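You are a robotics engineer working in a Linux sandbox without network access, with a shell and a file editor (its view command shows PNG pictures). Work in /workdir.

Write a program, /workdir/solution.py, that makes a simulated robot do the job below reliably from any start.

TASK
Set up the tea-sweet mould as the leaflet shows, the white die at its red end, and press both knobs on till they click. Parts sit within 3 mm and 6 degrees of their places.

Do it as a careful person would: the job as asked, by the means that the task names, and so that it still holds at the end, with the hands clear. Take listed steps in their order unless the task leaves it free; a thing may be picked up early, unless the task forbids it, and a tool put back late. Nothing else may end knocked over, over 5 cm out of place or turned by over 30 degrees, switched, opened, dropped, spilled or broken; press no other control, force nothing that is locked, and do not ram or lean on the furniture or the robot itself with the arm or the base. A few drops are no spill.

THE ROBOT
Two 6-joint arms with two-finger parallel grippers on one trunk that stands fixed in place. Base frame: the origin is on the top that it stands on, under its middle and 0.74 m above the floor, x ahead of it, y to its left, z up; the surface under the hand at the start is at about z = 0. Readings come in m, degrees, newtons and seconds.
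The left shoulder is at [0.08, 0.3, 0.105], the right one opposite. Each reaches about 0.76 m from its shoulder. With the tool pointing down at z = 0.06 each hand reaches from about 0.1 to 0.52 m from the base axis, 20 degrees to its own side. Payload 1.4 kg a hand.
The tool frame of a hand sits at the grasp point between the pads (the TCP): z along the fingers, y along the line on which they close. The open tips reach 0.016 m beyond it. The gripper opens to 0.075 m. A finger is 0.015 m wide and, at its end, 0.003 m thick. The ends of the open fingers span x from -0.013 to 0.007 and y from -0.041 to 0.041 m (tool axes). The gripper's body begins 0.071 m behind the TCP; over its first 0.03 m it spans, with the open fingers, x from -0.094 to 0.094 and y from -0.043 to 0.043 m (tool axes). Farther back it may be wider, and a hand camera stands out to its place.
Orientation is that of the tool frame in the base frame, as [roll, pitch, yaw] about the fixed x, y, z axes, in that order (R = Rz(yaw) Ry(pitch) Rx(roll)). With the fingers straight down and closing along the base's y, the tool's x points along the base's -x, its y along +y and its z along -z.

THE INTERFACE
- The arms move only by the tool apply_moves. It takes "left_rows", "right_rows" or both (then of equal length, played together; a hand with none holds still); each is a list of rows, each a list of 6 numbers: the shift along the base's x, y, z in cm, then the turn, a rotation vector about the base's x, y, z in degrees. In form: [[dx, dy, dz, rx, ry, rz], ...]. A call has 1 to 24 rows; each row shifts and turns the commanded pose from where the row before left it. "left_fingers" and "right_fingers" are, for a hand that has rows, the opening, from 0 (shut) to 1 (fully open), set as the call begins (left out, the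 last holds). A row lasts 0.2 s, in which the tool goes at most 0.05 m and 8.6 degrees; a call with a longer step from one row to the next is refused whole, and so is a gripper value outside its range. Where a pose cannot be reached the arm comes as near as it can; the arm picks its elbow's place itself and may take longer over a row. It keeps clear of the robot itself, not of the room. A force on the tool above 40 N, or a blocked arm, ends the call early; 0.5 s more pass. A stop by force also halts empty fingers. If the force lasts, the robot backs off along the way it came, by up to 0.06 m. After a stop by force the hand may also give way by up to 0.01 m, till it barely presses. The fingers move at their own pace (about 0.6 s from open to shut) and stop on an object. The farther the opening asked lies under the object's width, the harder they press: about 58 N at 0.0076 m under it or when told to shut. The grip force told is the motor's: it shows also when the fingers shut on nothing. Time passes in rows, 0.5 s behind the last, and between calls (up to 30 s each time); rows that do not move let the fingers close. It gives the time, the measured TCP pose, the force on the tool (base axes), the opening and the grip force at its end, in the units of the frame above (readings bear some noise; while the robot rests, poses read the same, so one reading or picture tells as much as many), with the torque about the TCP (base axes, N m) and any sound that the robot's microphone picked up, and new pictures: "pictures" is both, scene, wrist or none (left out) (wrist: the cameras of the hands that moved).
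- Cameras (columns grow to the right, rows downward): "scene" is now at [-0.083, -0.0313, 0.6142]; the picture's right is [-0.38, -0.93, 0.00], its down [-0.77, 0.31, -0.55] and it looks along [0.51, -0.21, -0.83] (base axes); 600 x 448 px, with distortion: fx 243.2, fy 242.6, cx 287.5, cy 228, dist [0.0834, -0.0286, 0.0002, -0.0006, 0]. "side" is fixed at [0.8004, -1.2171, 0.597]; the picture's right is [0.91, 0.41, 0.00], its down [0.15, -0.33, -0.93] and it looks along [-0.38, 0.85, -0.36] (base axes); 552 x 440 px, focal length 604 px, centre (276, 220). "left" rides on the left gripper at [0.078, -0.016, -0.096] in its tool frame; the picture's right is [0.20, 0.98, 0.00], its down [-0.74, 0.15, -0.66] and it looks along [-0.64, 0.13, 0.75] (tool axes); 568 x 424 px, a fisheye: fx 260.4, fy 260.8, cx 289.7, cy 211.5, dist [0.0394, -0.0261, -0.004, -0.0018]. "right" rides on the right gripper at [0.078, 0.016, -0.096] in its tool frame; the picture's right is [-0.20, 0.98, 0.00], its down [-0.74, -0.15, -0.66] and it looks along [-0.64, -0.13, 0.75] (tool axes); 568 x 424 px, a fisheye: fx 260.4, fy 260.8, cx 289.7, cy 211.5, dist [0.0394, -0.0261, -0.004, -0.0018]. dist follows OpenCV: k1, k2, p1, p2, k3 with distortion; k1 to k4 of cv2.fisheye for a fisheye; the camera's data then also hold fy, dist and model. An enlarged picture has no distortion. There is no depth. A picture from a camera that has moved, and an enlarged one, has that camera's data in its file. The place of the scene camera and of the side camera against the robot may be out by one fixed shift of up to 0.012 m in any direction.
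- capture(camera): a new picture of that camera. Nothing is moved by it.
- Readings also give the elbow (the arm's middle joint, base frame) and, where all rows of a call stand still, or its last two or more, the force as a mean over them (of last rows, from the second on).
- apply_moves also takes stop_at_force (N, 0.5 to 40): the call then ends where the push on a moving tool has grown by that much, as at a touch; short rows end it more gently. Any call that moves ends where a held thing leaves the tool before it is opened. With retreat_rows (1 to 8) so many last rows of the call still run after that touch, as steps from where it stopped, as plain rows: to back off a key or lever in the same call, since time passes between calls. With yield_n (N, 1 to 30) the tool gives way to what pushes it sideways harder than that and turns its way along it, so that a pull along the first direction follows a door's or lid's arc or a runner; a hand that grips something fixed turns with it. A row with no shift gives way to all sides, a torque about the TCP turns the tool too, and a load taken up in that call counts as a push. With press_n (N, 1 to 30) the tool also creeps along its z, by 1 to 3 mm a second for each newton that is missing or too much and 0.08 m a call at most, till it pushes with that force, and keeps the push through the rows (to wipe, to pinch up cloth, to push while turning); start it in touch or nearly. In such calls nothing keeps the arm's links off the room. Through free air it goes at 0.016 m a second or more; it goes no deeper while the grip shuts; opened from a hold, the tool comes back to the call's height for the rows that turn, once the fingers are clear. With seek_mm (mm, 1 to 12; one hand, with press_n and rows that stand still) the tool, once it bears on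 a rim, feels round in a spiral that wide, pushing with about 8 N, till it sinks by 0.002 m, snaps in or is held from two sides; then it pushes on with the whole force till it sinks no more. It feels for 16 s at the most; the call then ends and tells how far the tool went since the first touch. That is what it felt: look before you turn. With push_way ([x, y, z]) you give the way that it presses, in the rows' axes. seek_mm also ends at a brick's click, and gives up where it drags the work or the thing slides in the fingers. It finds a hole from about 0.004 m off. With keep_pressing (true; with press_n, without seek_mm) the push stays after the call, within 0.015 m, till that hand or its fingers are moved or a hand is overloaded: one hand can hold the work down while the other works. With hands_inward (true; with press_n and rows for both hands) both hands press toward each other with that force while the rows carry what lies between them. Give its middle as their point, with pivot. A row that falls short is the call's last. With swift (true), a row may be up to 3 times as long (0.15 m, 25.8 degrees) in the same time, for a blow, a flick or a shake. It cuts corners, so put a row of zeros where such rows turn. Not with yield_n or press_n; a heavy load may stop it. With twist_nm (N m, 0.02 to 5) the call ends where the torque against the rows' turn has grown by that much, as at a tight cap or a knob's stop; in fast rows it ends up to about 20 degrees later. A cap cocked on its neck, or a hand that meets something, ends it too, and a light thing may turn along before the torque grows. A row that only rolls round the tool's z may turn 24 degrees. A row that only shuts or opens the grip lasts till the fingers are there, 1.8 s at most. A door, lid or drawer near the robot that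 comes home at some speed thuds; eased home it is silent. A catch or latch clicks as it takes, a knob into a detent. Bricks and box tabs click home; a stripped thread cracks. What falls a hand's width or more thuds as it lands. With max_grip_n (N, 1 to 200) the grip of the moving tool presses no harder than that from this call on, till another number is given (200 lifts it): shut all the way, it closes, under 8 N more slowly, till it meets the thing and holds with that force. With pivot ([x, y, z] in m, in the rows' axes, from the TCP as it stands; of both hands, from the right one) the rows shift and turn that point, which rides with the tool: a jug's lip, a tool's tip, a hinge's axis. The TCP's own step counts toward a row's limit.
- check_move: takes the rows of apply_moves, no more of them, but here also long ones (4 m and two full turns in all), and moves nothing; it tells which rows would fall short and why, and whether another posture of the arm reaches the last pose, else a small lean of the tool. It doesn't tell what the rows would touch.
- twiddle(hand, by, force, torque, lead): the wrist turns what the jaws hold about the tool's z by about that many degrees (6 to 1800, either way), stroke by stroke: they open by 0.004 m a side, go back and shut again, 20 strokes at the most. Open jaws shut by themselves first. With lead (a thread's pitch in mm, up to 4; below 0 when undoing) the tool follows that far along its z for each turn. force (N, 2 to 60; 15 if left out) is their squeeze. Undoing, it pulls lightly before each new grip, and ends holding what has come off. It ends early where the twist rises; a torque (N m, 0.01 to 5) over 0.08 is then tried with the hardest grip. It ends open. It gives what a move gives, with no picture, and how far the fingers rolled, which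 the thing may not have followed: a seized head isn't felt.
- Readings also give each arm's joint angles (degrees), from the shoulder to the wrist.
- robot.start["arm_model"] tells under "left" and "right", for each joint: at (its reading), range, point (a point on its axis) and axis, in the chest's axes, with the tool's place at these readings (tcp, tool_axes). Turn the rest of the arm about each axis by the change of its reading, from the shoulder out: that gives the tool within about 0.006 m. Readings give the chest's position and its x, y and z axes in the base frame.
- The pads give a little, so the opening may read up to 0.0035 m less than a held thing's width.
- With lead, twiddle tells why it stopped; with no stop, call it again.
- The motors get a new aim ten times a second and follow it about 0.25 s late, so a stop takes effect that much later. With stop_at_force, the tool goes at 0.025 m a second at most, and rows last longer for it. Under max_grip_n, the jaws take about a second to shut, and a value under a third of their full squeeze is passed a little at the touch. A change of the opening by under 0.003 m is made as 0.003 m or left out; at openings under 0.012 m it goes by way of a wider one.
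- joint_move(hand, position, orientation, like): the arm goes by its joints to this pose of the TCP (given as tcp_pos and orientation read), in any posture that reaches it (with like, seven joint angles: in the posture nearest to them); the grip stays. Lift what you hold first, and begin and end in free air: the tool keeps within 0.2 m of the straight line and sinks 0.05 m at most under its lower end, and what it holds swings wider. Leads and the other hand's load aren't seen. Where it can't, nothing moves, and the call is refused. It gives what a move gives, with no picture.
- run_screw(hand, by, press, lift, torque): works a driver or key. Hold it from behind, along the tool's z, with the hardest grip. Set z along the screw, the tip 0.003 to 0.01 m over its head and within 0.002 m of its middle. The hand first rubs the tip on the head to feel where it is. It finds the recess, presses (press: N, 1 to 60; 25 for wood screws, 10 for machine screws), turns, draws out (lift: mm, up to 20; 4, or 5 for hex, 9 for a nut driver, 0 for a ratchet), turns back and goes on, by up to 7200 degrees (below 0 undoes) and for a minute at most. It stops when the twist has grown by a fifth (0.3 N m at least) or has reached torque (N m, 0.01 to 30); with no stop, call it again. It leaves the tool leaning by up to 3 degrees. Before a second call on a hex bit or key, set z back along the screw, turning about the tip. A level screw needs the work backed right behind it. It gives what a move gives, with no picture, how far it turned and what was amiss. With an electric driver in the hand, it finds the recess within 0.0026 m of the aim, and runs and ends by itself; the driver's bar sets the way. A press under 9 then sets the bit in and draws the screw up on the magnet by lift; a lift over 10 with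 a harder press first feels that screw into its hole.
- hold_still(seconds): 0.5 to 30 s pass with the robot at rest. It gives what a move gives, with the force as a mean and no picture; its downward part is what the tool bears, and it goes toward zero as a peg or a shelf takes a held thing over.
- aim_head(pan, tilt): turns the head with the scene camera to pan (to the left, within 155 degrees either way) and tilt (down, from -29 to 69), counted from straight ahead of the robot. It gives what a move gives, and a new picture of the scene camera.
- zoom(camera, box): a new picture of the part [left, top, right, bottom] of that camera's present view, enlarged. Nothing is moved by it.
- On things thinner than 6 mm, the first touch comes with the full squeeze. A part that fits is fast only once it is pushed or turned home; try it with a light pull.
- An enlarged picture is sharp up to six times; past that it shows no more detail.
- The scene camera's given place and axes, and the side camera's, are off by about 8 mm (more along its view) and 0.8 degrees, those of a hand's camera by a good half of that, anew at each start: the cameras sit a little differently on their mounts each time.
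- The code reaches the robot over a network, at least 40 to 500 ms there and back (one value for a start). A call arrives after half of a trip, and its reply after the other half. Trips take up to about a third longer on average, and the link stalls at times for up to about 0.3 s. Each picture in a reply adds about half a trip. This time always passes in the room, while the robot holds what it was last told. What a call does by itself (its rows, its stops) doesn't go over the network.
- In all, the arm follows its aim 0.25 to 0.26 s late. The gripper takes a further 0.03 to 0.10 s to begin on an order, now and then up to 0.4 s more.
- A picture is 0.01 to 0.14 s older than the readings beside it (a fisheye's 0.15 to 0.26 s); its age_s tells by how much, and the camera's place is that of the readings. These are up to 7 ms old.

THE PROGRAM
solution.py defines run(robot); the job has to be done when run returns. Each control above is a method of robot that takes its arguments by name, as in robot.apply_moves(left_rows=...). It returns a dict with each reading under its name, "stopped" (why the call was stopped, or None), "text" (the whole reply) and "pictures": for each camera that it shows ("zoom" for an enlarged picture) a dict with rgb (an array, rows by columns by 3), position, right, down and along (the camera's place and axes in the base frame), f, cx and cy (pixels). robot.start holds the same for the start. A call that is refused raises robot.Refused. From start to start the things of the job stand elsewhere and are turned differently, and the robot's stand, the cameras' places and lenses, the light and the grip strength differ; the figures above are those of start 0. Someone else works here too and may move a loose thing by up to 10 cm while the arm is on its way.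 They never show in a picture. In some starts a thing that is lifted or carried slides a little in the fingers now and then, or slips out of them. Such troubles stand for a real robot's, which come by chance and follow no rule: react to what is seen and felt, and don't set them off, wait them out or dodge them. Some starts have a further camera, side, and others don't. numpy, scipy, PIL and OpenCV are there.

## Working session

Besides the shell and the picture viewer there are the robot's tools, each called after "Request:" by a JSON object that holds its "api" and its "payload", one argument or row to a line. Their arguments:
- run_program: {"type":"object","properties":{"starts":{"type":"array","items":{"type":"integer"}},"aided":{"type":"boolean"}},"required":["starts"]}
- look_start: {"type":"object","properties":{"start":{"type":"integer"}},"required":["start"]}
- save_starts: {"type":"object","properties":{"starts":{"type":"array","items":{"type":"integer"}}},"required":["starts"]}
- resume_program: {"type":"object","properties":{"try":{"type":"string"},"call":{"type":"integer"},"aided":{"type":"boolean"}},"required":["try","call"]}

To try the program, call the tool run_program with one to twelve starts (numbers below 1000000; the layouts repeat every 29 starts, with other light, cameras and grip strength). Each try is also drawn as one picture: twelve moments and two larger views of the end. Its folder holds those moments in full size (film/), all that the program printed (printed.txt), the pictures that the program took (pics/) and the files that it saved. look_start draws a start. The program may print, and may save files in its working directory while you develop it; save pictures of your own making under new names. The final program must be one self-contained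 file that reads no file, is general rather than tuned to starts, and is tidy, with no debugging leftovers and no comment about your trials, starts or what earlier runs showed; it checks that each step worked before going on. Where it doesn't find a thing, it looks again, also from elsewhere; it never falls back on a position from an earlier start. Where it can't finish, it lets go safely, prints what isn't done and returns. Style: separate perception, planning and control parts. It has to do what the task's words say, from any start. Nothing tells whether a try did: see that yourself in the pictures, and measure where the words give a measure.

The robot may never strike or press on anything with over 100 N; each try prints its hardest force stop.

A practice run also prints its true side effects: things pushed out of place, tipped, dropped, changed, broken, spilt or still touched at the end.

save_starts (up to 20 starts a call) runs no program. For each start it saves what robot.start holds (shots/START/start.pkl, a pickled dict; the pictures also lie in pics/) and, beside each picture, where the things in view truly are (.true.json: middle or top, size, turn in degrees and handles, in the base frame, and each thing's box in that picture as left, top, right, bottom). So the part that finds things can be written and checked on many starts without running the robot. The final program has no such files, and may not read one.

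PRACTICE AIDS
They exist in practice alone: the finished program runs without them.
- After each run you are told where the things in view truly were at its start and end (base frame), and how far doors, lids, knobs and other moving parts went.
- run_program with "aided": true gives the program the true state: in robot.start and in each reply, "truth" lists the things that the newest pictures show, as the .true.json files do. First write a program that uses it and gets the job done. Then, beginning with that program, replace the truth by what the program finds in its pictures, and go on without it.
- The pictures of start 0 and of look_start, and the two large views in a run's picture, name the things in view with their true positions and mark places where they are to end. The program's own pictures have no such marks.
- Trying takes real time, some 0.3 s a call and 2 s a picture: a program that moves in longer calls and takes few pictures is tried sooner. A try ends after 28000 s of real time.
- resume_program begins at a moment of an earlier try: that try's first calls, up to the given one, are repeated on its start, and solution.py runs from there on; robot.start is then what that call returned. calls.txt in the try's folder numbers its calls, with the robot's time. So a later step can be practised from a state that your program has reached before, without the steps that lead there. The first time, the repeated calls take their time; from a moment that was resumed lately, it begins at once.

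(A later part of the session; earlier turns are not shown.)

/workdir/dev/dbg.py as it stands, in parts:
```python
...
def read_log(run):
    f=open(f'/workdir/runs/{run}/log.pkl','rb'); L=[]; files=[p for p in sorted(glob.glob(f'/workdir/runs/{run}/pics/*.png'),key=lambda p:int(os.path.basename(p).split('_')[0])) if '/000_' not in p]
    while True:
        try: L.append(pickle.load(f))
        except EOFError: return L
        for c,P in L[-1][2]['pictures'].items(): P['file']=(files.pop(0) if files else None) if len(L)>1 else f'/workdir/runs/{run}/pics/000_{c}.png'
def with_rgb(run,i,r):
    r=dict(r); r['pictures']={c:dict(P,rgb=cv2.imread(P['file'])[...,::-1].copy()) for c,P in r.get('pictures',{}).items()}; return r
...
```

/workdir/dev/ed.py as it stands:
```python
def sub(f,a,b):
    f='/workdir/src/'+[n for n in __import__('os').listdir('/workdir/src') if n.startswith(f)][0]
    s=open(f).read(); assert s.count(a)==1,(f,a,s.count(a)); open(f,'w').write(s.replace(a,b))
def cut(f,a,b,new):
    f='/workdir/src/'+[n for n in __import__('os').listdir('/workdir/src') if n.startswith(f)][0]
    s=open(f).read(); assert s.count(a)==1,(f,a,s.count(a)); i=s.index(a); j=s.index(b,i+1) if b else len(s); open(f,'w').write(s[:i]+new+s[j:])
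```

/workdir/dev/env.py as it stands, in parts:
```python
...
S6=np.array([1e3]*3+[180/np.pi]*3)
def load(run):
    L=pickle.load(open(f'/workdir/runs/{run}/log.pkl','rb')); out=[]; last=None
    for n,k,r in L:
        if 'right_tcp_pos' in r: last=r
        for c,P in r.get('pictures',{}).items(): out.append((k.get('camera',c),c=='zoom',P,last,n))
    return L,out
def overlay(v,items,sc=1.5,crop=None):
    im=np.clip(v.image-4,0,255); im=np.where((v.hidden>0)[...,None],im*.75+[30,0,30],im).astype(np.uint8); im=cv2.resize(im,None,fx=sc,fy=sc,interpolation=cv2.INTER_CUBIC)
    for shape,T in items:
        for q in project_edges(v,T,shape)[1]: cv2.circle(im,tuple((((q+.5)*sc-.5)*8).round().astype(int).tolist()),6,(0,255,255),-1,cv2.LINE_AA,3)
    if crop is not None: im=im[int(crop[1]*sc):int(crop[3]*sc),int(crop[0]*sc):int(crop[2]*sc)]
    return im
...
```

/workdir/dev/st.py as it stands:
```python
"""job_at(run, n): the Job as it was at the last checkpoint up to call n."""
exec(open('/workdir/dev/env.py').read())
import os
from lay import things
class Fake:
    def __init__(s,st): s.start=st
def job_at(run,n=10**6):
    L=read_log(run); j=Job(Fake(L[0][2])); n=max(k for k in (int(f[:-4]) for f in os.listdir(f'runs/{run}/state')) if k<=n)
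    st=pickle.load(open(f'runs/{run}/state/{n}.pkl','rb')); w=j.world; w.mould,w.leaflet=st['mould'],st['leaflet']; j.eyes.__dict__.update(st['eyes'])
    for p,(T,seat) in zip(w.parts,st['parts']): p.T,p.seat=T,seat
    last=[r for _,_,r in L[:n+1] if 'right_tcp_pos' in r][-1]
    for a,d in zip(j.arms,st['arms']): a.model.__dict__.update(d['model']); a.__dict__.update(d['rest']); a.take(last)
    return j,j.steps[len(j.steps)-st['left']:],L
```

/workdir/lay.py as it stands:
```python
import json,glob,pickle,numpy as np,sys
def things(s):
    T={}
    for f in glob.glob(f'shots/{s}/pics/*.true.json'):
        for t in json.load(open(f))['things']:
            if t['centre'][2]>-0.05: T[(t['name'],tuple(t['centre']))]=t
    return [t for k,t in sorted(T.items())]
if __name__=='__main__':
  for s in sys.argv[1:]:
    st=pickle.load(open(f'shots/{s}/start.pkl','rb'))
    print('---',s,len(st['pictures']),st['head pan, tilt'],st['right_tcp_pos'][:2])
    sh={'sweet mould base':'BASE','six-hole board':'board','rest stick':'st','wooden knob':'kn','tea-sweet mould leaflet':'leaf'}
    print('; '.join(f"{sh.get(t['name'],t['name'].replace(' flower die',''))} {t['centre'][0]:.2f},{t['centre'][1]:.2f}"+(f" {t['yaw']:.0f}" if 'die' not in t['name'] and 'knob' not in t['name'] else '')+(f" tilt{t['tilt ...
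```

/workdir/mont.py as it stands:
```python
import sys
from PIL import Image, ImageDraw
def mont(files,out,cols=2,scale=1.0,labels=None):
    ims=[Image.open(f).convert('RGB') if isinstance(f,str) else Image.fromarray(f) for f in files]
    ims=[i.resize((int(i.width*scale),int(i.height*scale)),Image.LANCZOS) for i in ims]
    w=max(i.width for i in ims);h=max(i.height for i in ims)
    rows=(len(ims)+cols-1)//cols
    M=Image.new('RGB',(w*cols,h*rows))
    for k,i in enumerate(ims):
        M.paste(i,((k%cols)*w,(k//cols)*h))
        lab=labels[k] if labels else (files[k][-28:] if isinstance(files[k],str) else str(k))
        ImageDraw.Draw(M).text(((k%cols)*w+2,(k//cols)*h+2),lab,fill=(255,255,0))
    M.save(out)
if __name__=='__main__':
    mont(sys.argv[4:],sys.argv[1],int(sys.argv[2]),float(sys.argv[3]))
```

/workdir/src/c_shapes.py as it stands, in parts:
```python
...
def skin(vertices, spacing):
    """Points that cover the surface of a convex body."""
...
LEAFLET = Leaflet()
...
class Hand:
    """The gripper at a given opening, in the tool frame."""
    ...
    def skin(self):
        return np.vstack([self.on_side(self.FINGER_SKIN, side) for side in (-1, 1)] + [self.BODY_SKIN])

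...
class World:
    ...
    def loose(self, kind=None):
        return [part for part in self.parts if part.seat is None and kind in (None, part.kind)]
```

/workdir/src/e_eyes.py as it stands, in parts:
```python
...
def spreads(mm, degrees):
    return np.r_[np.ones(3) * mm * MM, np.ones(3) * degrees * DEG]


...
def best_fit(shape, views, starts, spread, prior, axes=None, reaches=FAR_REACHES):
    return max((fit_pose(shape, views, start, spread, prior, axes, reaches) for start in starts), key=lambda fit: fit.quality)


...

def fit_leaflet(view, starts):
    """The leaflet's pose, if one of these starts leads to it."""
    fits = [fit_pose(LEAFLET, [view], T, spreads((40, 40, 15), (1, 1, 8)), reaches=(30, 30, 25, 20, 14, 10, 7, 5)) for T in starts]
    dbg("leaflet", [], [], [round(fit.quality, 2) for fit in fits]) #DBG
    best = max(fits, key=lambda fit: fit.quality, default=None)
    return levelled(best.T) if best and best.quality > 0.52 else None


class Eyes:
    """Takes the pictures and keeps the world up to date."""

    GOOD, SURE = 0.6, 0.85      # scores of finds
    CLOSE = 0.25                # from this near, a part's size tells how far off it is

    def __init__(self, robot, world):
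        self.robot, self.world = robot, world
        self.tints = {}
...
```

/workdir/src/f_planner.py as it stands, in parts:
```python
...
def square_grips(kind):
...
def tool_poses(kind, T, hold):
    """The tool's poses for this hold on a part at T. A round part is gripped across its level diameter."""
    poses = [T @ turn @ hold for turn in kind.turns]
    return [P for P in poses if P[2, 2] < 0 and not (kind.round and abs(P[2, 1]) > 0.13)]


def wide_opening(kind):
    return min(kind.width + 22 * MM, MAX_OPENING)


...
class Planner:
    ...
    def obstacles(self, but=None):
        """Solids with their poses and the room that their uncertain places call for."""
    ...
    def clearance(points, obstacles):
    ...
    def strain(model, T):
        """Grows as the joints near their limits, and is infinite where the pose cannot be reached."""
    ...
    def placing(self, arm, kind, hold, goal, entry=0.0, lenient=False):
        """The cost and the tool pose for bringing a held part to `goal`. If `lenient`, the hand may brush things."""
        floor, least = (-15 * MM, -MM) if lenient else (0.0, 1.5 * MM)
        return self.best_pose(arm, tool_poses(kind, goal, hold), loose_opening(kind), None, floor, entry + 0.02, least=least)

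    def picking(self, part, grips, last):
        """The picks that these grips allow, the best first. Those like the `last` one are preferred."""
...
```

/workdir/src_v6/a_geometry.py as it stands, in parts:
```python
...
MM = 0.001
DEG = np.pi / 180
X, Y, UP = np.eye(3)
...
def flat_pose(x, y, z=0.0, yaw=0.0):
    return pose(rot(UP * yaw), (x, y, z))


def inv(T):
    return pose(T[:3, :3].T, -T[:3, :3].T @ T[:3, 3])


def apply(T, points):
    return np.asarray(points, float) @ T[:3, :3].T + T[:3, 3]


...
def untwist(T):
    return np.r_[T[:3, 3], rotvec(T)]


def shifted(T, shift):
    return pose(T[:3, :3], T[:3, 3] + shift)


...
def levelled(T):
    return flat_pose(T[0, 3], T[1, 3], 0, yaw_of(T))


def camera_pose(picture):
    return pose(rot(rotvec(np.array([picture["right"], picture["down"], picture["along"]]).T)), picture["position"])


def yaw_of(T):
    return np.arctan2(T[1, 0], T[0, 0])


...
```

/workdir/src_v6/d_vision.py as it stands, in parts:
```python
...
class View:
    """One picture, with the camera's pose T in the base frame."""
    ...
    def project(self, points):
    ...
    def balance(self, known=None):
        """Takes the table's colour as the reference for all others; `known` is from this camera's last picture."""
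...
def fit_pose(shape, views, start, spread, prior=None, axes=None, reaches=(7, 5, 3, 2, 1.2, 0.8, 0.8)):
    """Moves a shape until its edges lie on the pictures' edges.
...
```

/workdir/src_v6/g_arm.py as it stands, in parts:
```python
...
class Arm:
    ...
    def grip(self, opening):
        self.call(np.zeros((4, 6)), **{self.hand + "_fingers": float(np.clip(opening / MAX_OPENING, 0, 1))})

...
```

View /workdir/runs/021_start255/film.png

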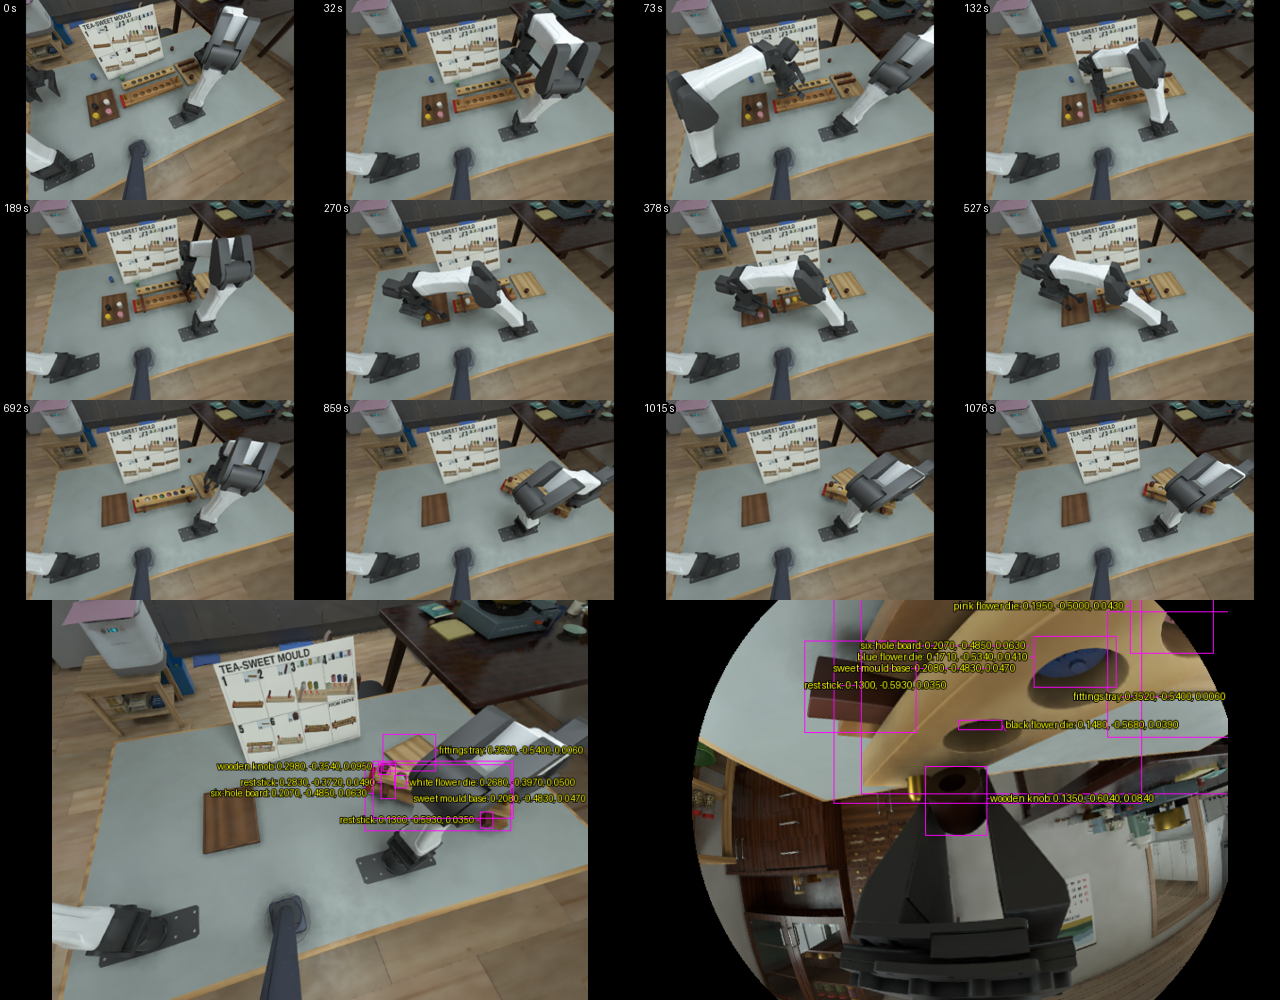

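```bash
cd /workdir && grep -n "leaflet\|plan board\|look board\|finds board\|MISHAP" runs/021_start249/dbg.txt | head -20 | cut -c1-200;  grep -n "leaflet\|green\|MISHAP" runs/021_start259/dbg.txt | head -20 | cut -c1-200; cat > dev/q3.py <<'EOF'
exec(open('/workdir/dev/st.py').read())
for run in ('021_start249','021_start259'):
    job,steps,L=job_at(run); w=job.world; pl=job.planner
    print(run,'leaflet',apply(w.leaflet,(0,.0965,0)),yaw_of(w.leaflet)/DEG,[ (t['centre'],t['yaw']) for t in L[0][2]['truth'] if 'leaflet' in t['name']][:1],[a.model.foot for a in job.arms])
    step=steps[0]; p=w.loose(step.kind)[0]; print(p.T[:3,3])
    for arm in job.arms:
      for g in square_grips(p.kind):
        rows=[]
        for T in tool_poses(p.kind,p.T,g.hold):
            s=max(pl.strain(arm.model,shifted(T,UP*z)) for z in (0,.02))
            if s<np.inf:
                pts=apply(T,Hand(wide_opening(p.kind)).skin()); sw=np.vstack([pts+UP*z for z in (0,.015,.035,.06)])
                rows.append((round(np.arctan2(-T[1,0],-T[0,0])/DEG),round(s,1),round(pl.clearance(pts,pl.obstacles(p))*1000),round(pl.clearance(sw,pl.obstacles(p))*1000)))
        if rows: print(arm.hand,round(np.arcsin(g.hold[0,2])/DEG),rows)
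    print([(x.arm.hand,round(x.cost,1),pl.placing(x.arm,p.kind,x.grip.hold,w.mould@step.seat,step.entry)[0]) for x in pl.picking(p,square_grips(p.kind),None)])
EOF
python dev/q3.py
```

```text
1:[4 5s] leaflet: [0.72, 0.14]
12:[23 48s] leaflet: [0.71]
14:[29 48s] finds board: [(0.85, 425.0, -147.0, 10.0, 1), (0.36, 240.0, -328.0, 10.0, 1), (0.32, 432.0, -382.0, 10.0, 1)]
164:[263 645s] look board: 0.72 [ 424.8  -146.17    9.74] [-0.16  0.55 -0.2 ] 1.0
165:[263 645s] MISHAP: Mishap('no hand can take the board')
167:[268 656s] leaflet: [0.72]
169:[274 656s] finds board: [(0.67, 425.0, -104.0, 10.0, 1), (0.4, 437.0, 513.0, 10.0, 1), (0.38, 392.0, -382.0, 10.0, 1)]
171:[278 670s] look board: 0.7 [ 424.21 -146.89    9.75] [ -0.55 -42.82  -0.25] 1.0
172:[278 670s] MISHAP: Mishap('no hand can take the board')
174:[283 681s] leaflet: [0.71]
176:[289 681s] finds board: [(0.67, 425.0, -104.0, 10.0, 1), (0.41, 381.0, -383.0, 10.0, 1), (0.41, 438.0, 513.0, 10.0, 1)]
178:[293 695s] look board: 0.69 [ 424.33 -147.02    9.78] [ -0.43 -42.9   -0.23] 1.0
179:[293 695s] MISHAP: Mishap('no hand can take the board')
181:[298 706s] leaflet: [0.72]
183:[304 706s] finds board: [(0.66, 425.0, -104.0, 10.0, 1), (0.4, 437.0, 513.0, 10.0, 1), (0.38, 393.0, -383.0, 10.0, 1)]
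185:[308 720s] look board: 0.69 [ 424.3  -146.54    9.59] [ -0.45 -42.38  -0.41] 1.0
186:[308 720s] MISHAP: Mishap('no hand can take the board')
188:[313 730s] leaflet: [0.72]
190:[319 730s] finds board: [(0.67, 425.0, -104.0, 10.0, 1), (0.39, 393.0, -382.0, 10.0, 1)]
192:[323 744s] look board: 0.71 [ 424.24 -146.46    9.67] [ -0.52 -42.45  -0.34] 1.0
1:[4 4s] leaflet: [0.78, 0.17, 0.19]
12:[23 43s] leaflet: [0.79]
19:[29 43s] finds green die: [(0.9, 551.0, 78.0, 19.0, 1), (0.34, 525.0, 71.0, 19.0, 1)]
102:[157 307s] end green die: None True 1
103:[157 307s] look green die: 0.9 [552.9   80.68  18.58] [ 1.44  2.4  -0.22] 1.0
104:[157 307s] MISHAP: Mishap('no hand can take the green die')
106:[162 315s] leaflet: [0.79]
108:[168 315s] finds green die: [(0.77, 551.0, 78.0, 19.0, 1), (0.27, 518.0, 71.0, 19.0, 1)]
110:[172 323s] end green die: None True 1
111:[172 323s] look green die: 0.92 [551.07  78.42  18.54] [-0.4   0.17 -0.26] 1.0
112:[172 323s] MISHAP: Mishap('no hand can take the green die')
114:[177 331s] leaflet: [0.79]
116:[183 331s] finds green die: [(0.78, 551.0, 78.0, 19.0, 1), (0.27, 518.0, 70.0, 19.0, 1)]
118:[187 339s] end green die: None True 1
119:[187 339s] look green die: 0.91 [551.1   78.57  18.49] [-0.38  0.3  -0.3 ] 1.0
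120:[187 339s] MISHAP: Mishap('no hand can take the green die')
122:[192 347s] leaflet: [0.79]
124:[198 347s] finds green die: [(0.77, 551.0, 78.0, 19.0, 1), (0.28, 521.0, 71.0, 19.0, 1)]
126:[202 355s] end green die: None True 1
127:[202 355s] look green die: 0.9 [551.1   78.6   18.55] [-0.39  0.42 -0.24] 1.0
021_start249 leaflet [ 0.57 -0.14  0.  ] -85.60725309296869 [([0.576, -0.144, 0.133], -88.0)] [array([ 0.06, -0.3 ,  0.  ]), array([ 0.07,  0.29, -0.  ])]
[ 0.42 -0.15  0.01]
right 0 [(90, 0.6, -2, -2), (-90, 1.5, -2, -2)]
right 10 [(90, 0.5, -1, -1), (-90, 2.1, -2, -2)]
right 20 [(90, 0.4, -1, -1)]
right -10 [(90, 0.8, -5, -5), (-90, 1.2, -1, -1)]
[]
021_start259 leaflet [ 0.57 -0.16  0.  ] -88.15576671604396 [([0.578, -0.165, 0.133], -90.0)] [array([ 0.07, -0.3 , -0.  ]), array([ 0.05,  0.3 , -0.  ])]
[0.55 0.08 0.02]
right 38 [(30, 0.9, -40, -40), (45, 0.9, -45, -45)]
right 45 [(0, 1.1, -28, -28), (15, 0.3, -31, -31), (30, 0.1, -39, -39), (45, 0.1, -47, -47), (60, 0.2, -56, -56), (75, 0.9, -61, -61)]
left 30 [(0, 0.4, -29, -29), (15, 0.8, -30, -30), (-60, 0.7, -27, -27), (-45, 0.3, -30, -30), (-30, 0.2, -38, -38), (-15, 0.2, -40, -40)]
left 38 [(0, 0.1, -29, -29), (15, 0.2, -32, -32), (30, 0.8, -40, -40), (-75, 0.6, -8, -8), (-60, 0.2, -17, -17), (-45, 0.1, -19, -19), (-30, 0.1, -27, -27), (-15, 0.1, -36, -36)]
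left 45 [(0, 0.1, -28, -28), (15, 0.1, -31, -31), (30, 0.4, -39, -39), (-75, 0.3, -2, -2), (-60, 0.1, -6, -6), (-45, 0.0, -10, -10), (-30, 0.0, -19, -19), (-15, 0.0, -25, -25)]
left -35 [(90, 2.4, -3, -3), (-150, 2.4, -39, -39), (-135, 2.6, -51, -51)]
left -45 [(90, 1.7, 15, 15), (-135, 1.7, -54, -54)]
[]
```

```bash
cd /workdir && python mont.py v/m.png 2 1.0 runs/021_start249/pics/000_scene.png runs/021_start259/pics/000_scene.png $(ls runs/021_start259/dbg/*look_green* | head -1) ; ls runs/021_start259/pics/000*
```

```text
runs/021_start259/pics/000_left.json
runs/021_start259/pics/000_left.png
runs/021_start259/pics/000_right.json
runs/021_start259/pics/000_right.png
runs/021_start259/pics/000_scene.json
runs/021_start259/pics/000_scene.png
runs/021_start259/pics/000_side.json
runs/021_start259/pics/000_side.png
```

View /workdir/v/m.png

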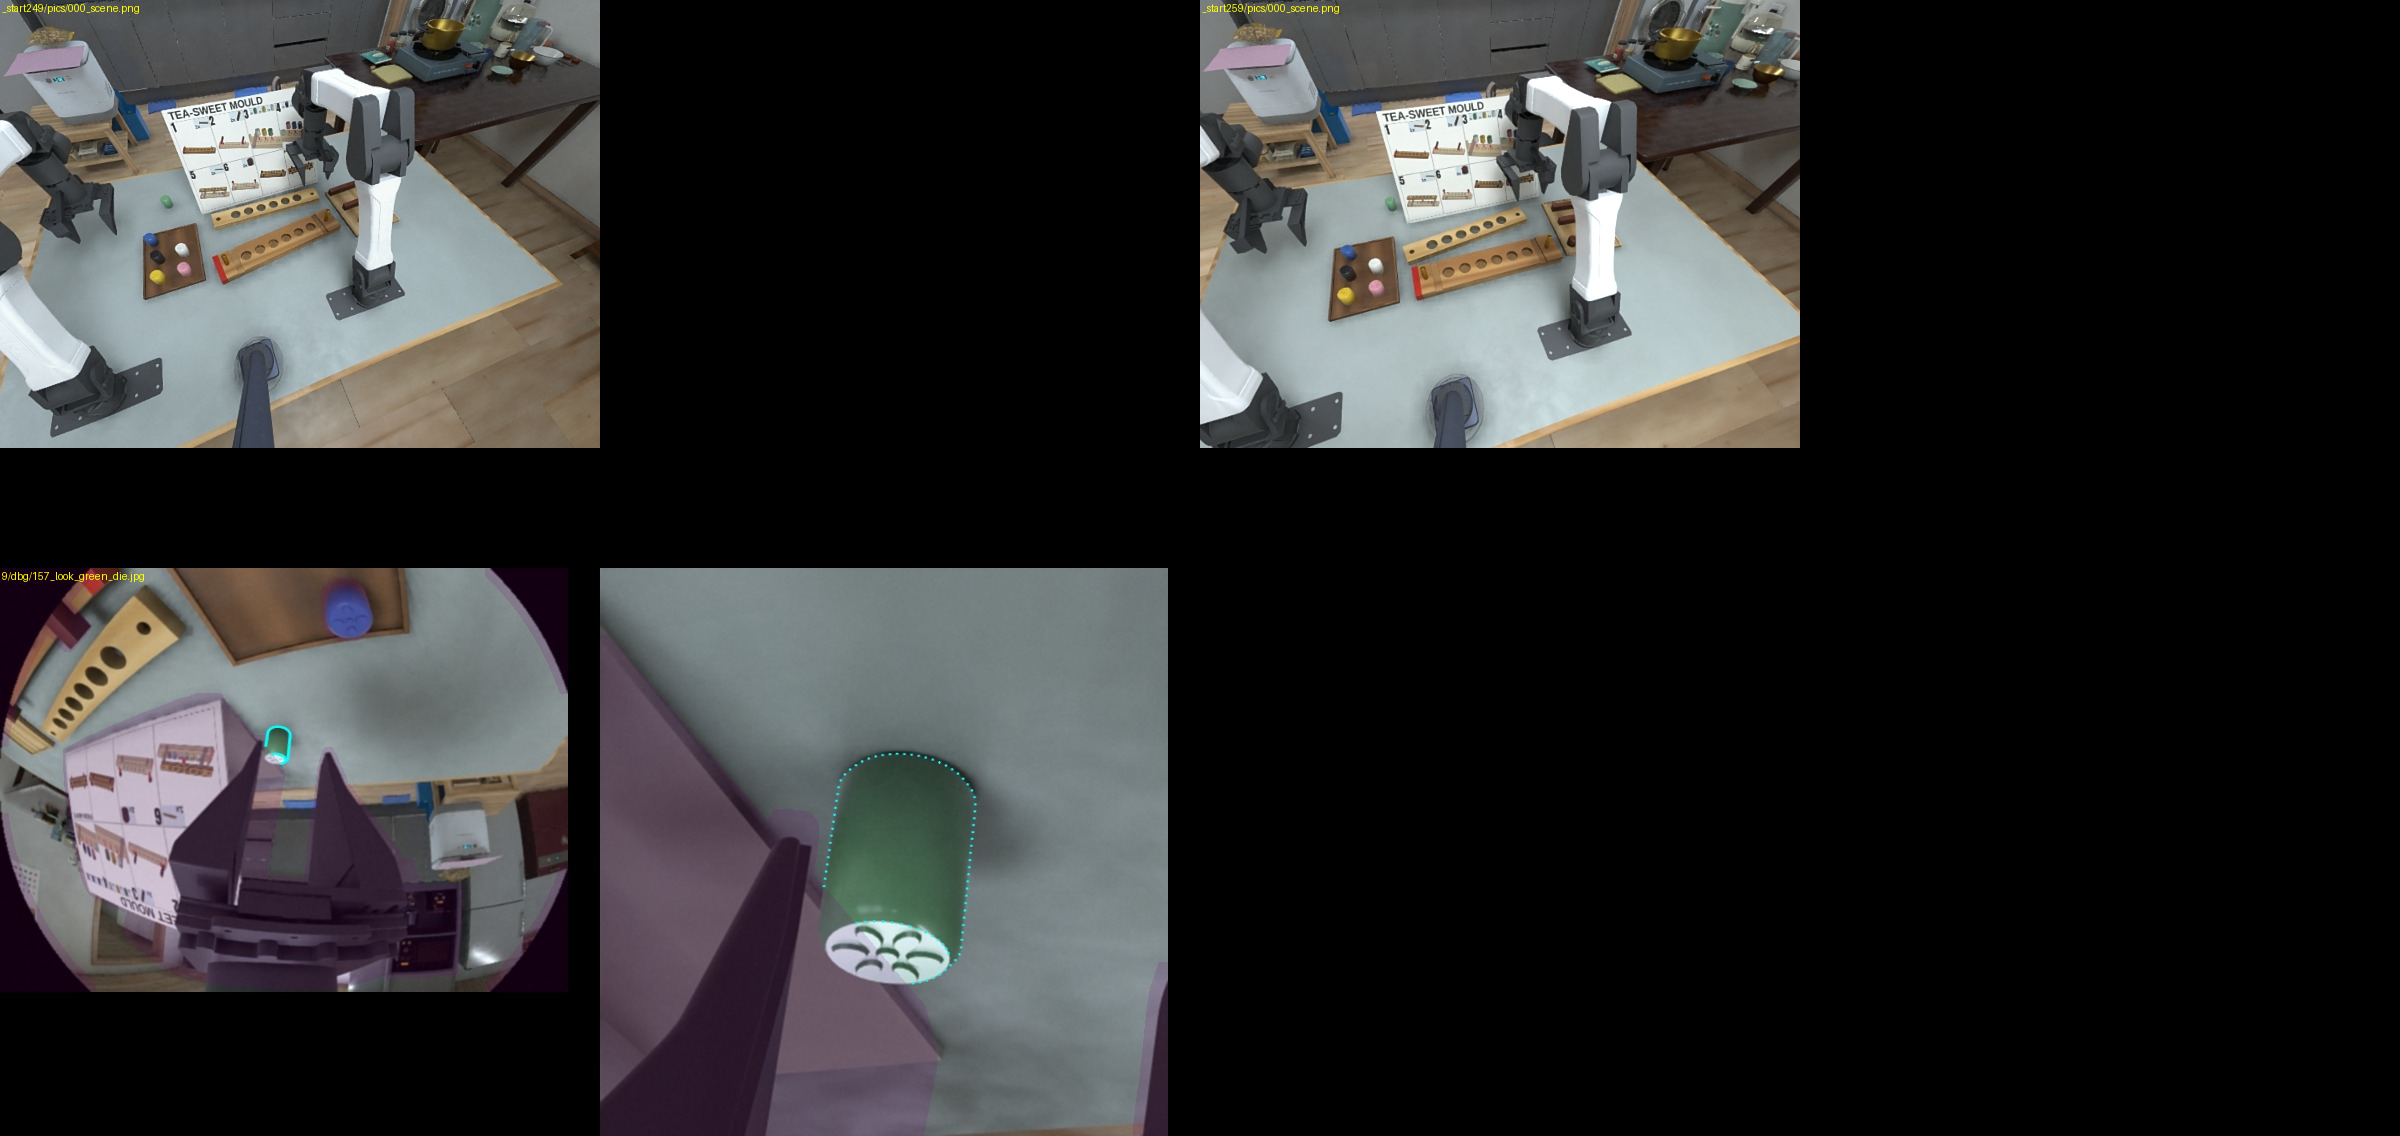

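```bash
cd /workdir && cat > dev/q4.py <<'EOF'
exec(open('/workdir/dev/st.py').read())
rows=[]
for d in sorted(glob.glob('runs/01[68]_start*')+glob.glob('runs/02*_start*')):
    run=os.path.basename(d)
    if not glob.glob(d+'/state/*.pkl'): continue
    st=pickle.load(open(min(glob.glob(d+'/state/*.pkl'),key=lambda f:int(os.path.basename(f)[:-4])),'rb')); L=read_log(run)
    tr=[t for _,_,r in L[:40] for t in r.get('truth') or []]
    b=[t for t in tr if 'mould base' in t['name']]; l=[t for t in tr if 'leaflet' in t['name']]
    if not l: print(run,'no truth'); continue
    B=flat_pose(*b[0]['centre'][:2],0,b[0]['yaw']*DEG); Lf=flat_pose(*l[0]['centre'][:2],0,l[0]['yaw']*DEG)@flat_pose(0,-.0965)
    E=inv(Lf)@B@inv(st['mould'])@st['leaflet']; rows.append((E[0,3]*1e3,E[1,3]*1e3,yaw_of(E)/DEG)); print(run,l[0]['size'],np.array(rows[-1]))
R=np.array(rows); print(np.median(R,0),R.std(0))
EOF
python dev/q4.py; cat dev/z10.py
```

```text
016_start146 [0.42, 0.193, 0.265] [-1.46  0.94 -0.01]
016_start147 [0.42, 0.193, 0.265] [-1.74 -0.04  0.47]
016_start148 [0.42, 0.193, 0.265] [2.78 0.17 0.04]
016_start152 [0.42, 0.193, 0.265] [-0.77  1.42 -0.5 ]
016_start153 [0.42, 0.193, 0.265] [-0.08  0.82 -0.53]
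016_start156 [0.42, 0.193, 0.265] [0.39 1.59 0.5 ]
016_start158 [0.42, 0.193, 0.265] [ 0.36  0.19 -0.02]
016_start163 [0.42, 0.193, 0.265] [-1.88  1.87 -0.4 ]
016_start164 [0.42, 0.193, 0.265] [ 0.67  1.91 -0.06]
016_start167 [0.42, 0.193, 0.265] [-0.93  0.28 -0.54]
016_start169 [0.42, 0.193, 0.265] [-2.61  0.34  0.11]
016_start171 [0.42, 0.193, 0.265] [ 3.35 -0.05 -0.52]
018_start174 [0.42, 0.193, 0.265] [ 1.15 -0.24  0.07]
018_start179 [0.42, 0.193, 0.265] [ 1.7  -0.22 -0.36]
018_start180 [0.42, 0.193, 0.265] [-0.95  0.77 -0.05]
018_start182 [0.42, 0.193, 0.265] [ 0.1   0.31 -0.42]
018_start184 [0.42, 0.193, 0.265] [ 1.01  2.45 -0.49]
018_start185 [0.42, 0.193, 0.265] [-1.35  0.96  0.65]
018_start186 [0.42, 0.193, 0.265] [ 0.69  1.03 -0.87]
018_start188 [0.42, 0.193, 0.265] [-1.52  0.83  0.13]
018_start189 [0.42, 0.193, 0.265] [ 0.01  1.54 -0.35]
018_start190 [0.42, 0.193, 0.265] [-0.31  1.14  0.28]
018_start193 [0.42, 0.193, 0.265] [ 1.11  1.54 -0.18]
020_start203 [0.42, 0.193, 0.265] [ 1.96  1.37 -0.31]
020_start208 [0.42, 0.193, 0.265] [ 1.18  0.7  -0.68]
020_start213 [0.42, 0.193, 0.265] [ 0.61  1.92 -0.55]
021_start233 [0.42, 0.193, 0.265] [-2.3   1.22 -0.2 ]
021_start234 [0.42, 0.193, 0.265] [-1.69  1.19  0.15]
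021_start235 [0.42, 0.193, 0.265] [1.95 0.5  0.13]
021_start242 [0.42, 0.193, 0.265] [ 0.73  1.54 -0.78]
021_start249 [0.42, 0.193, 0.265] [ 2.35 -9.43  2.35]
021_start250 [0.42, 0.193, 0.265] [-1.27  1.57 -0.49]
021_start252 [0.42, 0.193, 0.265] [-1.57  1.24 -0.17]
021_start254 [0.42, 0.193, 0.265] [-1.95  0.76 -0.51]
021_start255 [0.42, 0.193, 0.265] [0.21 1.85 0.33]
021_start257 [0.42, 0.193, 0.265] [ 1.8  -0.08 -0.51]
021_start259 [0.42, 0.193, 0.265] [-0.96 -6.08  2.28]
021_start260 [0.42, 0.193, 0.265] [-0.11  0.77 -0.93]
[ 0.06  0.89 -0.19] [1.49 2.09 0.68]
exec(open('/workdir/dev/env.py').read())
import glob,os
for d in sorted(glob.glob('/workdir/runs/01[568]_start*')):
    run=os.path.basename(d); L=read_log(run); w=World(leaflet_steps()); e=Eyes(None,w)
    i=[i for i,(n,k,r) in enumerate(L) if n=='capture' and k.get('camera')=='scene'][0]
    P=with_rgb(run,i,L[i][2])['pictures']['scene']; v=View(P); v.balance(); e.find_table(v)
    hits=search(LEAFLET,v,e.on_table,0.0)
    fits=[fit_pose(LEAFLET,[v],T,spreads((40,40,15),(1,1,8)),reaches=(30,30,25,20,14,10,7,5)) for _,T in hits[:5]]
    tr=[t for t in L[i][2]['truth'] if 'leaflet' in t['name']]
    fits.sort(key=lambda f:-f.quality)
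    print(run,[(round(f.quality,2),round(colour_match(LEAFLET,v,f.T)[0],2),int(f.T[2,3]*1000)) for f in fits])
```

```bash
cd /workdir && cat > dev/q5.py <<'EOF'
exec(open('/workdir/dev/st.py').read())
def case(run):
    d='runs/'+run; job,_,L=job_at(run,min(int(f[:-4]) for f in os.listdir(d+'/state')))
    ns=[int(l[1:].split()[0]) for l in open(d+'/dbg.txt') if '] leaflet:' in l]; n=ns[1]
    i=[i for i in range(n+1) if L[i][0]=='capture' and L[i][1]['camera']=='scene'][-1]
    P=with_rgb(run,i,L[i][2])['pictures']['scene']; v=View(P,camera_pose(P)@job.eyes.scene_error); v.balance()
    tr=[t for _,_,r in L[:40] for t in r.get('truth') or []]
    b=[t for t in tr if 'mould base' in t['name']]; l=[t for t in tr if 'leaflet' in t['name']]
    B=flat_pose(*b[0]['centre'][:2],0,b[0]['yaw']*DEG); Lf=flat_pose(*l[0]['centre'][:2],0,l[0]['yaw']*DEG)@flat_pose(0,-.0965)
    return job,v,job.world.mould@inv(B)@Lf
if __name__=='__main__':
    ims=[]
    for run in ('021_start249','021_start259'):
        job,v,true=case(run); px=v.project(apply(true,LEAFLET.FACE*MM)); box=np.r_[px.min(0)-12,px.max(0)+12]
        for T in (job.world.leaflet,true):
            ims.append(cv2.resize(overlay(v,[(LEAFLET,T)],3,box),(600,480)))
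            f=fit_pose(LEAFLET,[v],T,spreads((40,40,15),(1,1,8)),reaches=(30,30,25,20,14,10,7,5)); print(f.quality,untwist(inv(true)@f.T)*S6)
    cv2.imwrite('v/m.png',np.vstack([np.hstack(ims[:2]),np.hstack(ims[2:])])[...,::-1])
EOF
python dev/q5.py
```

```text
0.7148613723380733 [ 2.35 -9.45  6.01 -0.17  1.2   2.36]
0.7151505391776067 [ 2.32 -9.29  5.95 -0.18  1.17  2.31]
0.7987767122742713 [-0.99 -6.13 10.64 -0.76  0.86  2.29]
0.7914573335546354 [-0.98 -6.12 10.65 -0.77  0.85  2.28]
```

View /workdir/v/m.png

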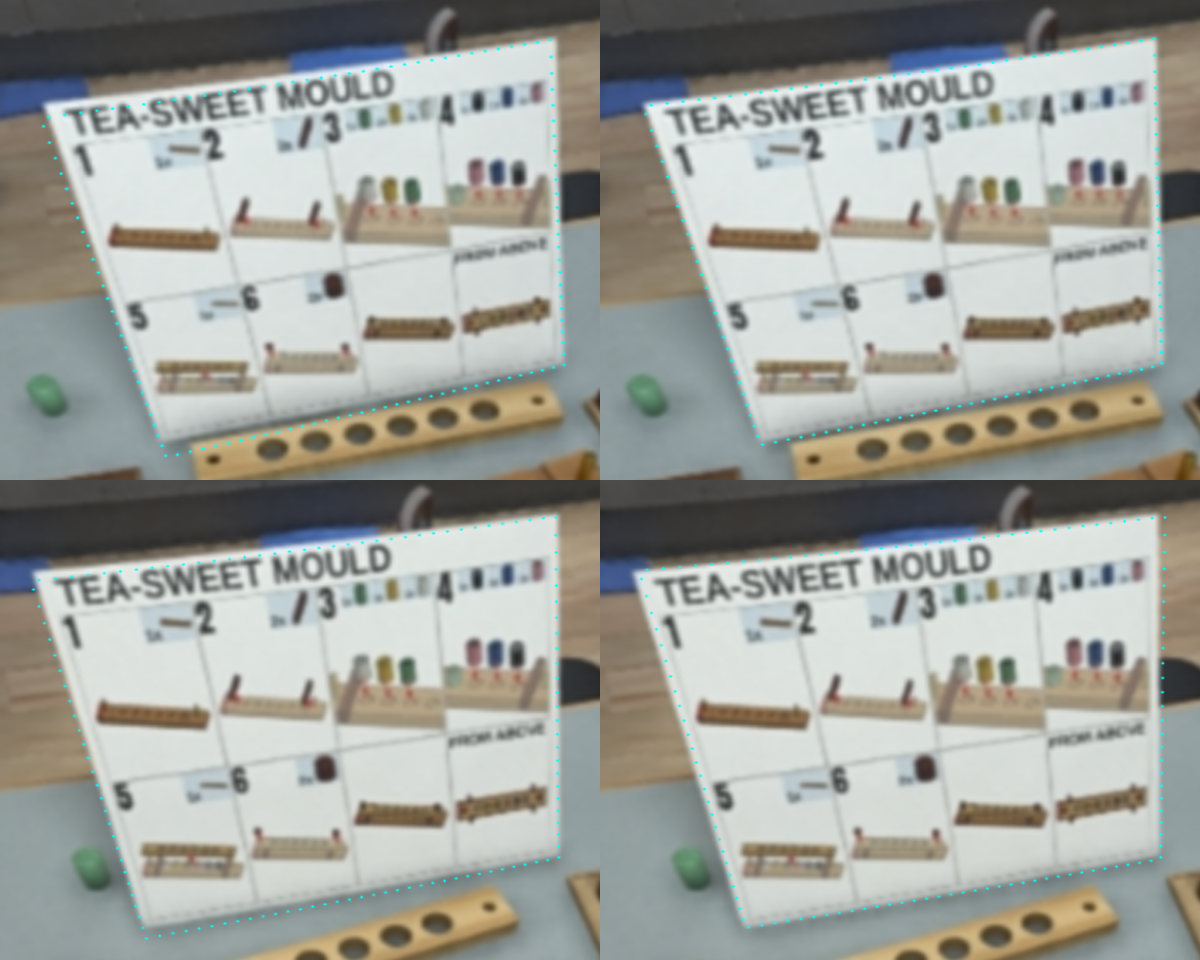

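```bash
cd /workdir/dev && python - <<'EOF'
from ed import *
cut('e_','def fit_leaflet(view, starts):','class Eyes:','''def fit_leaflet(view, starts):
    """The leaflet's pose, if one of these starts leads to it."""
    reaches = (30, 30, 25, 20, 14, 10, 7, 5)
    fits = [fit_pose(LEAFLET, [view], T, spreads((40, 40, 15), (1, 1, 8)), reaches=reaches) for T in starts]
    dbg("leaflet", [], [], [round(fit.quality, 2) for fit in fits]) #DBG
    best = max(fits, key=lambda fit: fit.quality, default=None)
    if best is None or best.quality < 0.52:
        return None
    return levelled(fit_pose(LEAFLET, [view], levelled(best.T), spreads((20, 20, 0.3), (0.05, 0.05, 5)), reaches=reaches[3:]).T)


''')
EOF
cd .. && cat > dev/q6.py <<'EOF'
exec(open('/workdir/dev/q5.py').read().split("if __name__")[0])
dbg=lambda *a,**k:None
R=[]
for d in sorted(glob.glob('runs/018_start*')+glob.glob('runs/02*_start*')):
    run=os.path.basename(d)
    if not glob.glob(d+'/state/*.pkl'): continue
    job,v,true=case(run); T=fit_leaflet(v,[job.world.leaflet]); E=inv(true)@T; R.append((E[0,3]*1e3,E[1,3]*1e3,yaw_of(E)/DEG)); print(run,np.array(R[-1]))
print(np.median(R,0),np.std(R,0))
EOF
python dev/q6.py
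```

```text
018_start174 [1.27 0.96 0.21]
018_start179 [ 1.82  0.39 -0.05]
018_start180 [-0.9   2.19  0.19]
018_start182 [ 0.3   0.25 -0.15]
018_start184 [ 1.15  2.62 -0.29]
018_start185 [-1.17  0.8   0.97]
018_start186 [ 0.84  1.94 -0.58]
018_start188 [-1.46  1.68  0.33]
018_start189 [ 0.18  2.9  -0.07]
018_start190 [0.02 2.8  0.45]
018_start193 [0.99 2.84 0.12]
020_start203 [2.22 2.02 0.24]
020_start208 [ 1.4   0.57 -0.14]
020_start213 [ 0.74  2.69 -0.3 ]
021_start233 [-1.98  2.68  0.23]
021_start234 [-1.42  1.19  0.49]
021_start235 [ 3.38  3.34 -0.09]
021_start242 [ 0.87  2.14 -0.49]
021_start249 [ 1.5  -8.26  0.57]
021_start250 [-0.55  4.18 -0.68]
021_start252 [-1.73  2.72  0.15]
021_start254 [-1.76  1.62 -0.1 ]
021_start255 [0.09 1.82 0.85]
021_start257 [ 1.75  0.33 -0.12]
021_start259 [-1.54  2.35  0.77]
021_start260 [ 0.11  1.93 -0.52]
[0.24 1.98 0.04] [1.39 2.19 0.43]
```

```bash
cd /workdir/dev && python - <<'EOF'
from ed import *
cut('e_','def fit_leaflet(view, starts):','class Eyes:','''def fit_leaflet(view, starts):
    """The leaflet's pose, if one of these starts leads to it."""
    fits = [fit_pose(LEAFLET, [view], T, spreads((40, 40, 15), (1, 1, 8)), reaches=(30, 30, 25, 20, 14, 10, 7, 5)) for T in starts]
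    dbg("leaflet", [], [], [round(fit.quality, 2) for fit in fits]) #DBG
    best = max(fits, key=lambda fit: fit.quality, default=None)
    if best is None or best.quality < 0.52:
        return None
    T = levelled(best.T)
    starts = [T @ flat_pose(0, y * MM, 0, yaw * DEG) for y in (-8, 0, 8) for yaw in (-2, 0, 2)]
    return levelled(best_fit(LEAFLET, [view], starts, spreads((20, 20, 0.3), (0.05, 0.05, 5)), T, reaches=(7, 5, 4, 4)).T)


''')
EOF
cd .. && python dev/q6.py
```

```text
018_start174 [1.24 0.95 0.21]
018_start179 [ 1.82  0.39 -0.05]
018_start180 [-0.91  2.18  0.2 ]
018_start182 [ 0.32  0.24 -0.14]
018_start184 [ 1.15  2.63 -0.3 ]
018_start185 [-1.17  0.8   0.97]
018_start186 [ 0.86  1.94 -0.58]
018_start188 [-1.46  1.69  0.33]
018_start189 [ 0.17  2.91 -0.08]
018_start190 [0.01 2.85 0.44]
018_start193 [0.99 2.82 0.12]
020_start203 [2.22 2.   0.24]
020_start208 [ 1.4   0.57 -0.14]
020_start213 [ 0.75  2.69 -0.3 ]
021_start233 [-1.98  2.67  0.24]
021_start234 [-1.45  1.18  0.48]
021_start235 [ 3.41  3.38 -0.1 ]
021_start242 [ 0.85  2.13 -0.5 ]
021_start249 [ 0.19  2.08 -0.57]
021_start250 [-0.57  4.14 -0.69]
021_start252 [-1.75  2.71  0.15]
021_start254 [-1.76  1.62 -0.09]
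021_start255 [0.09 1.82 0.85]
021_start257 [ 1.74  0.32 -0.12]
021_start259 [-1.55  2.37  0.77]
021_start260 [ 0.1   1.95 -0.52]
[ 0.18  2.04 -0.06] [1.38 0.98 0.43]
```

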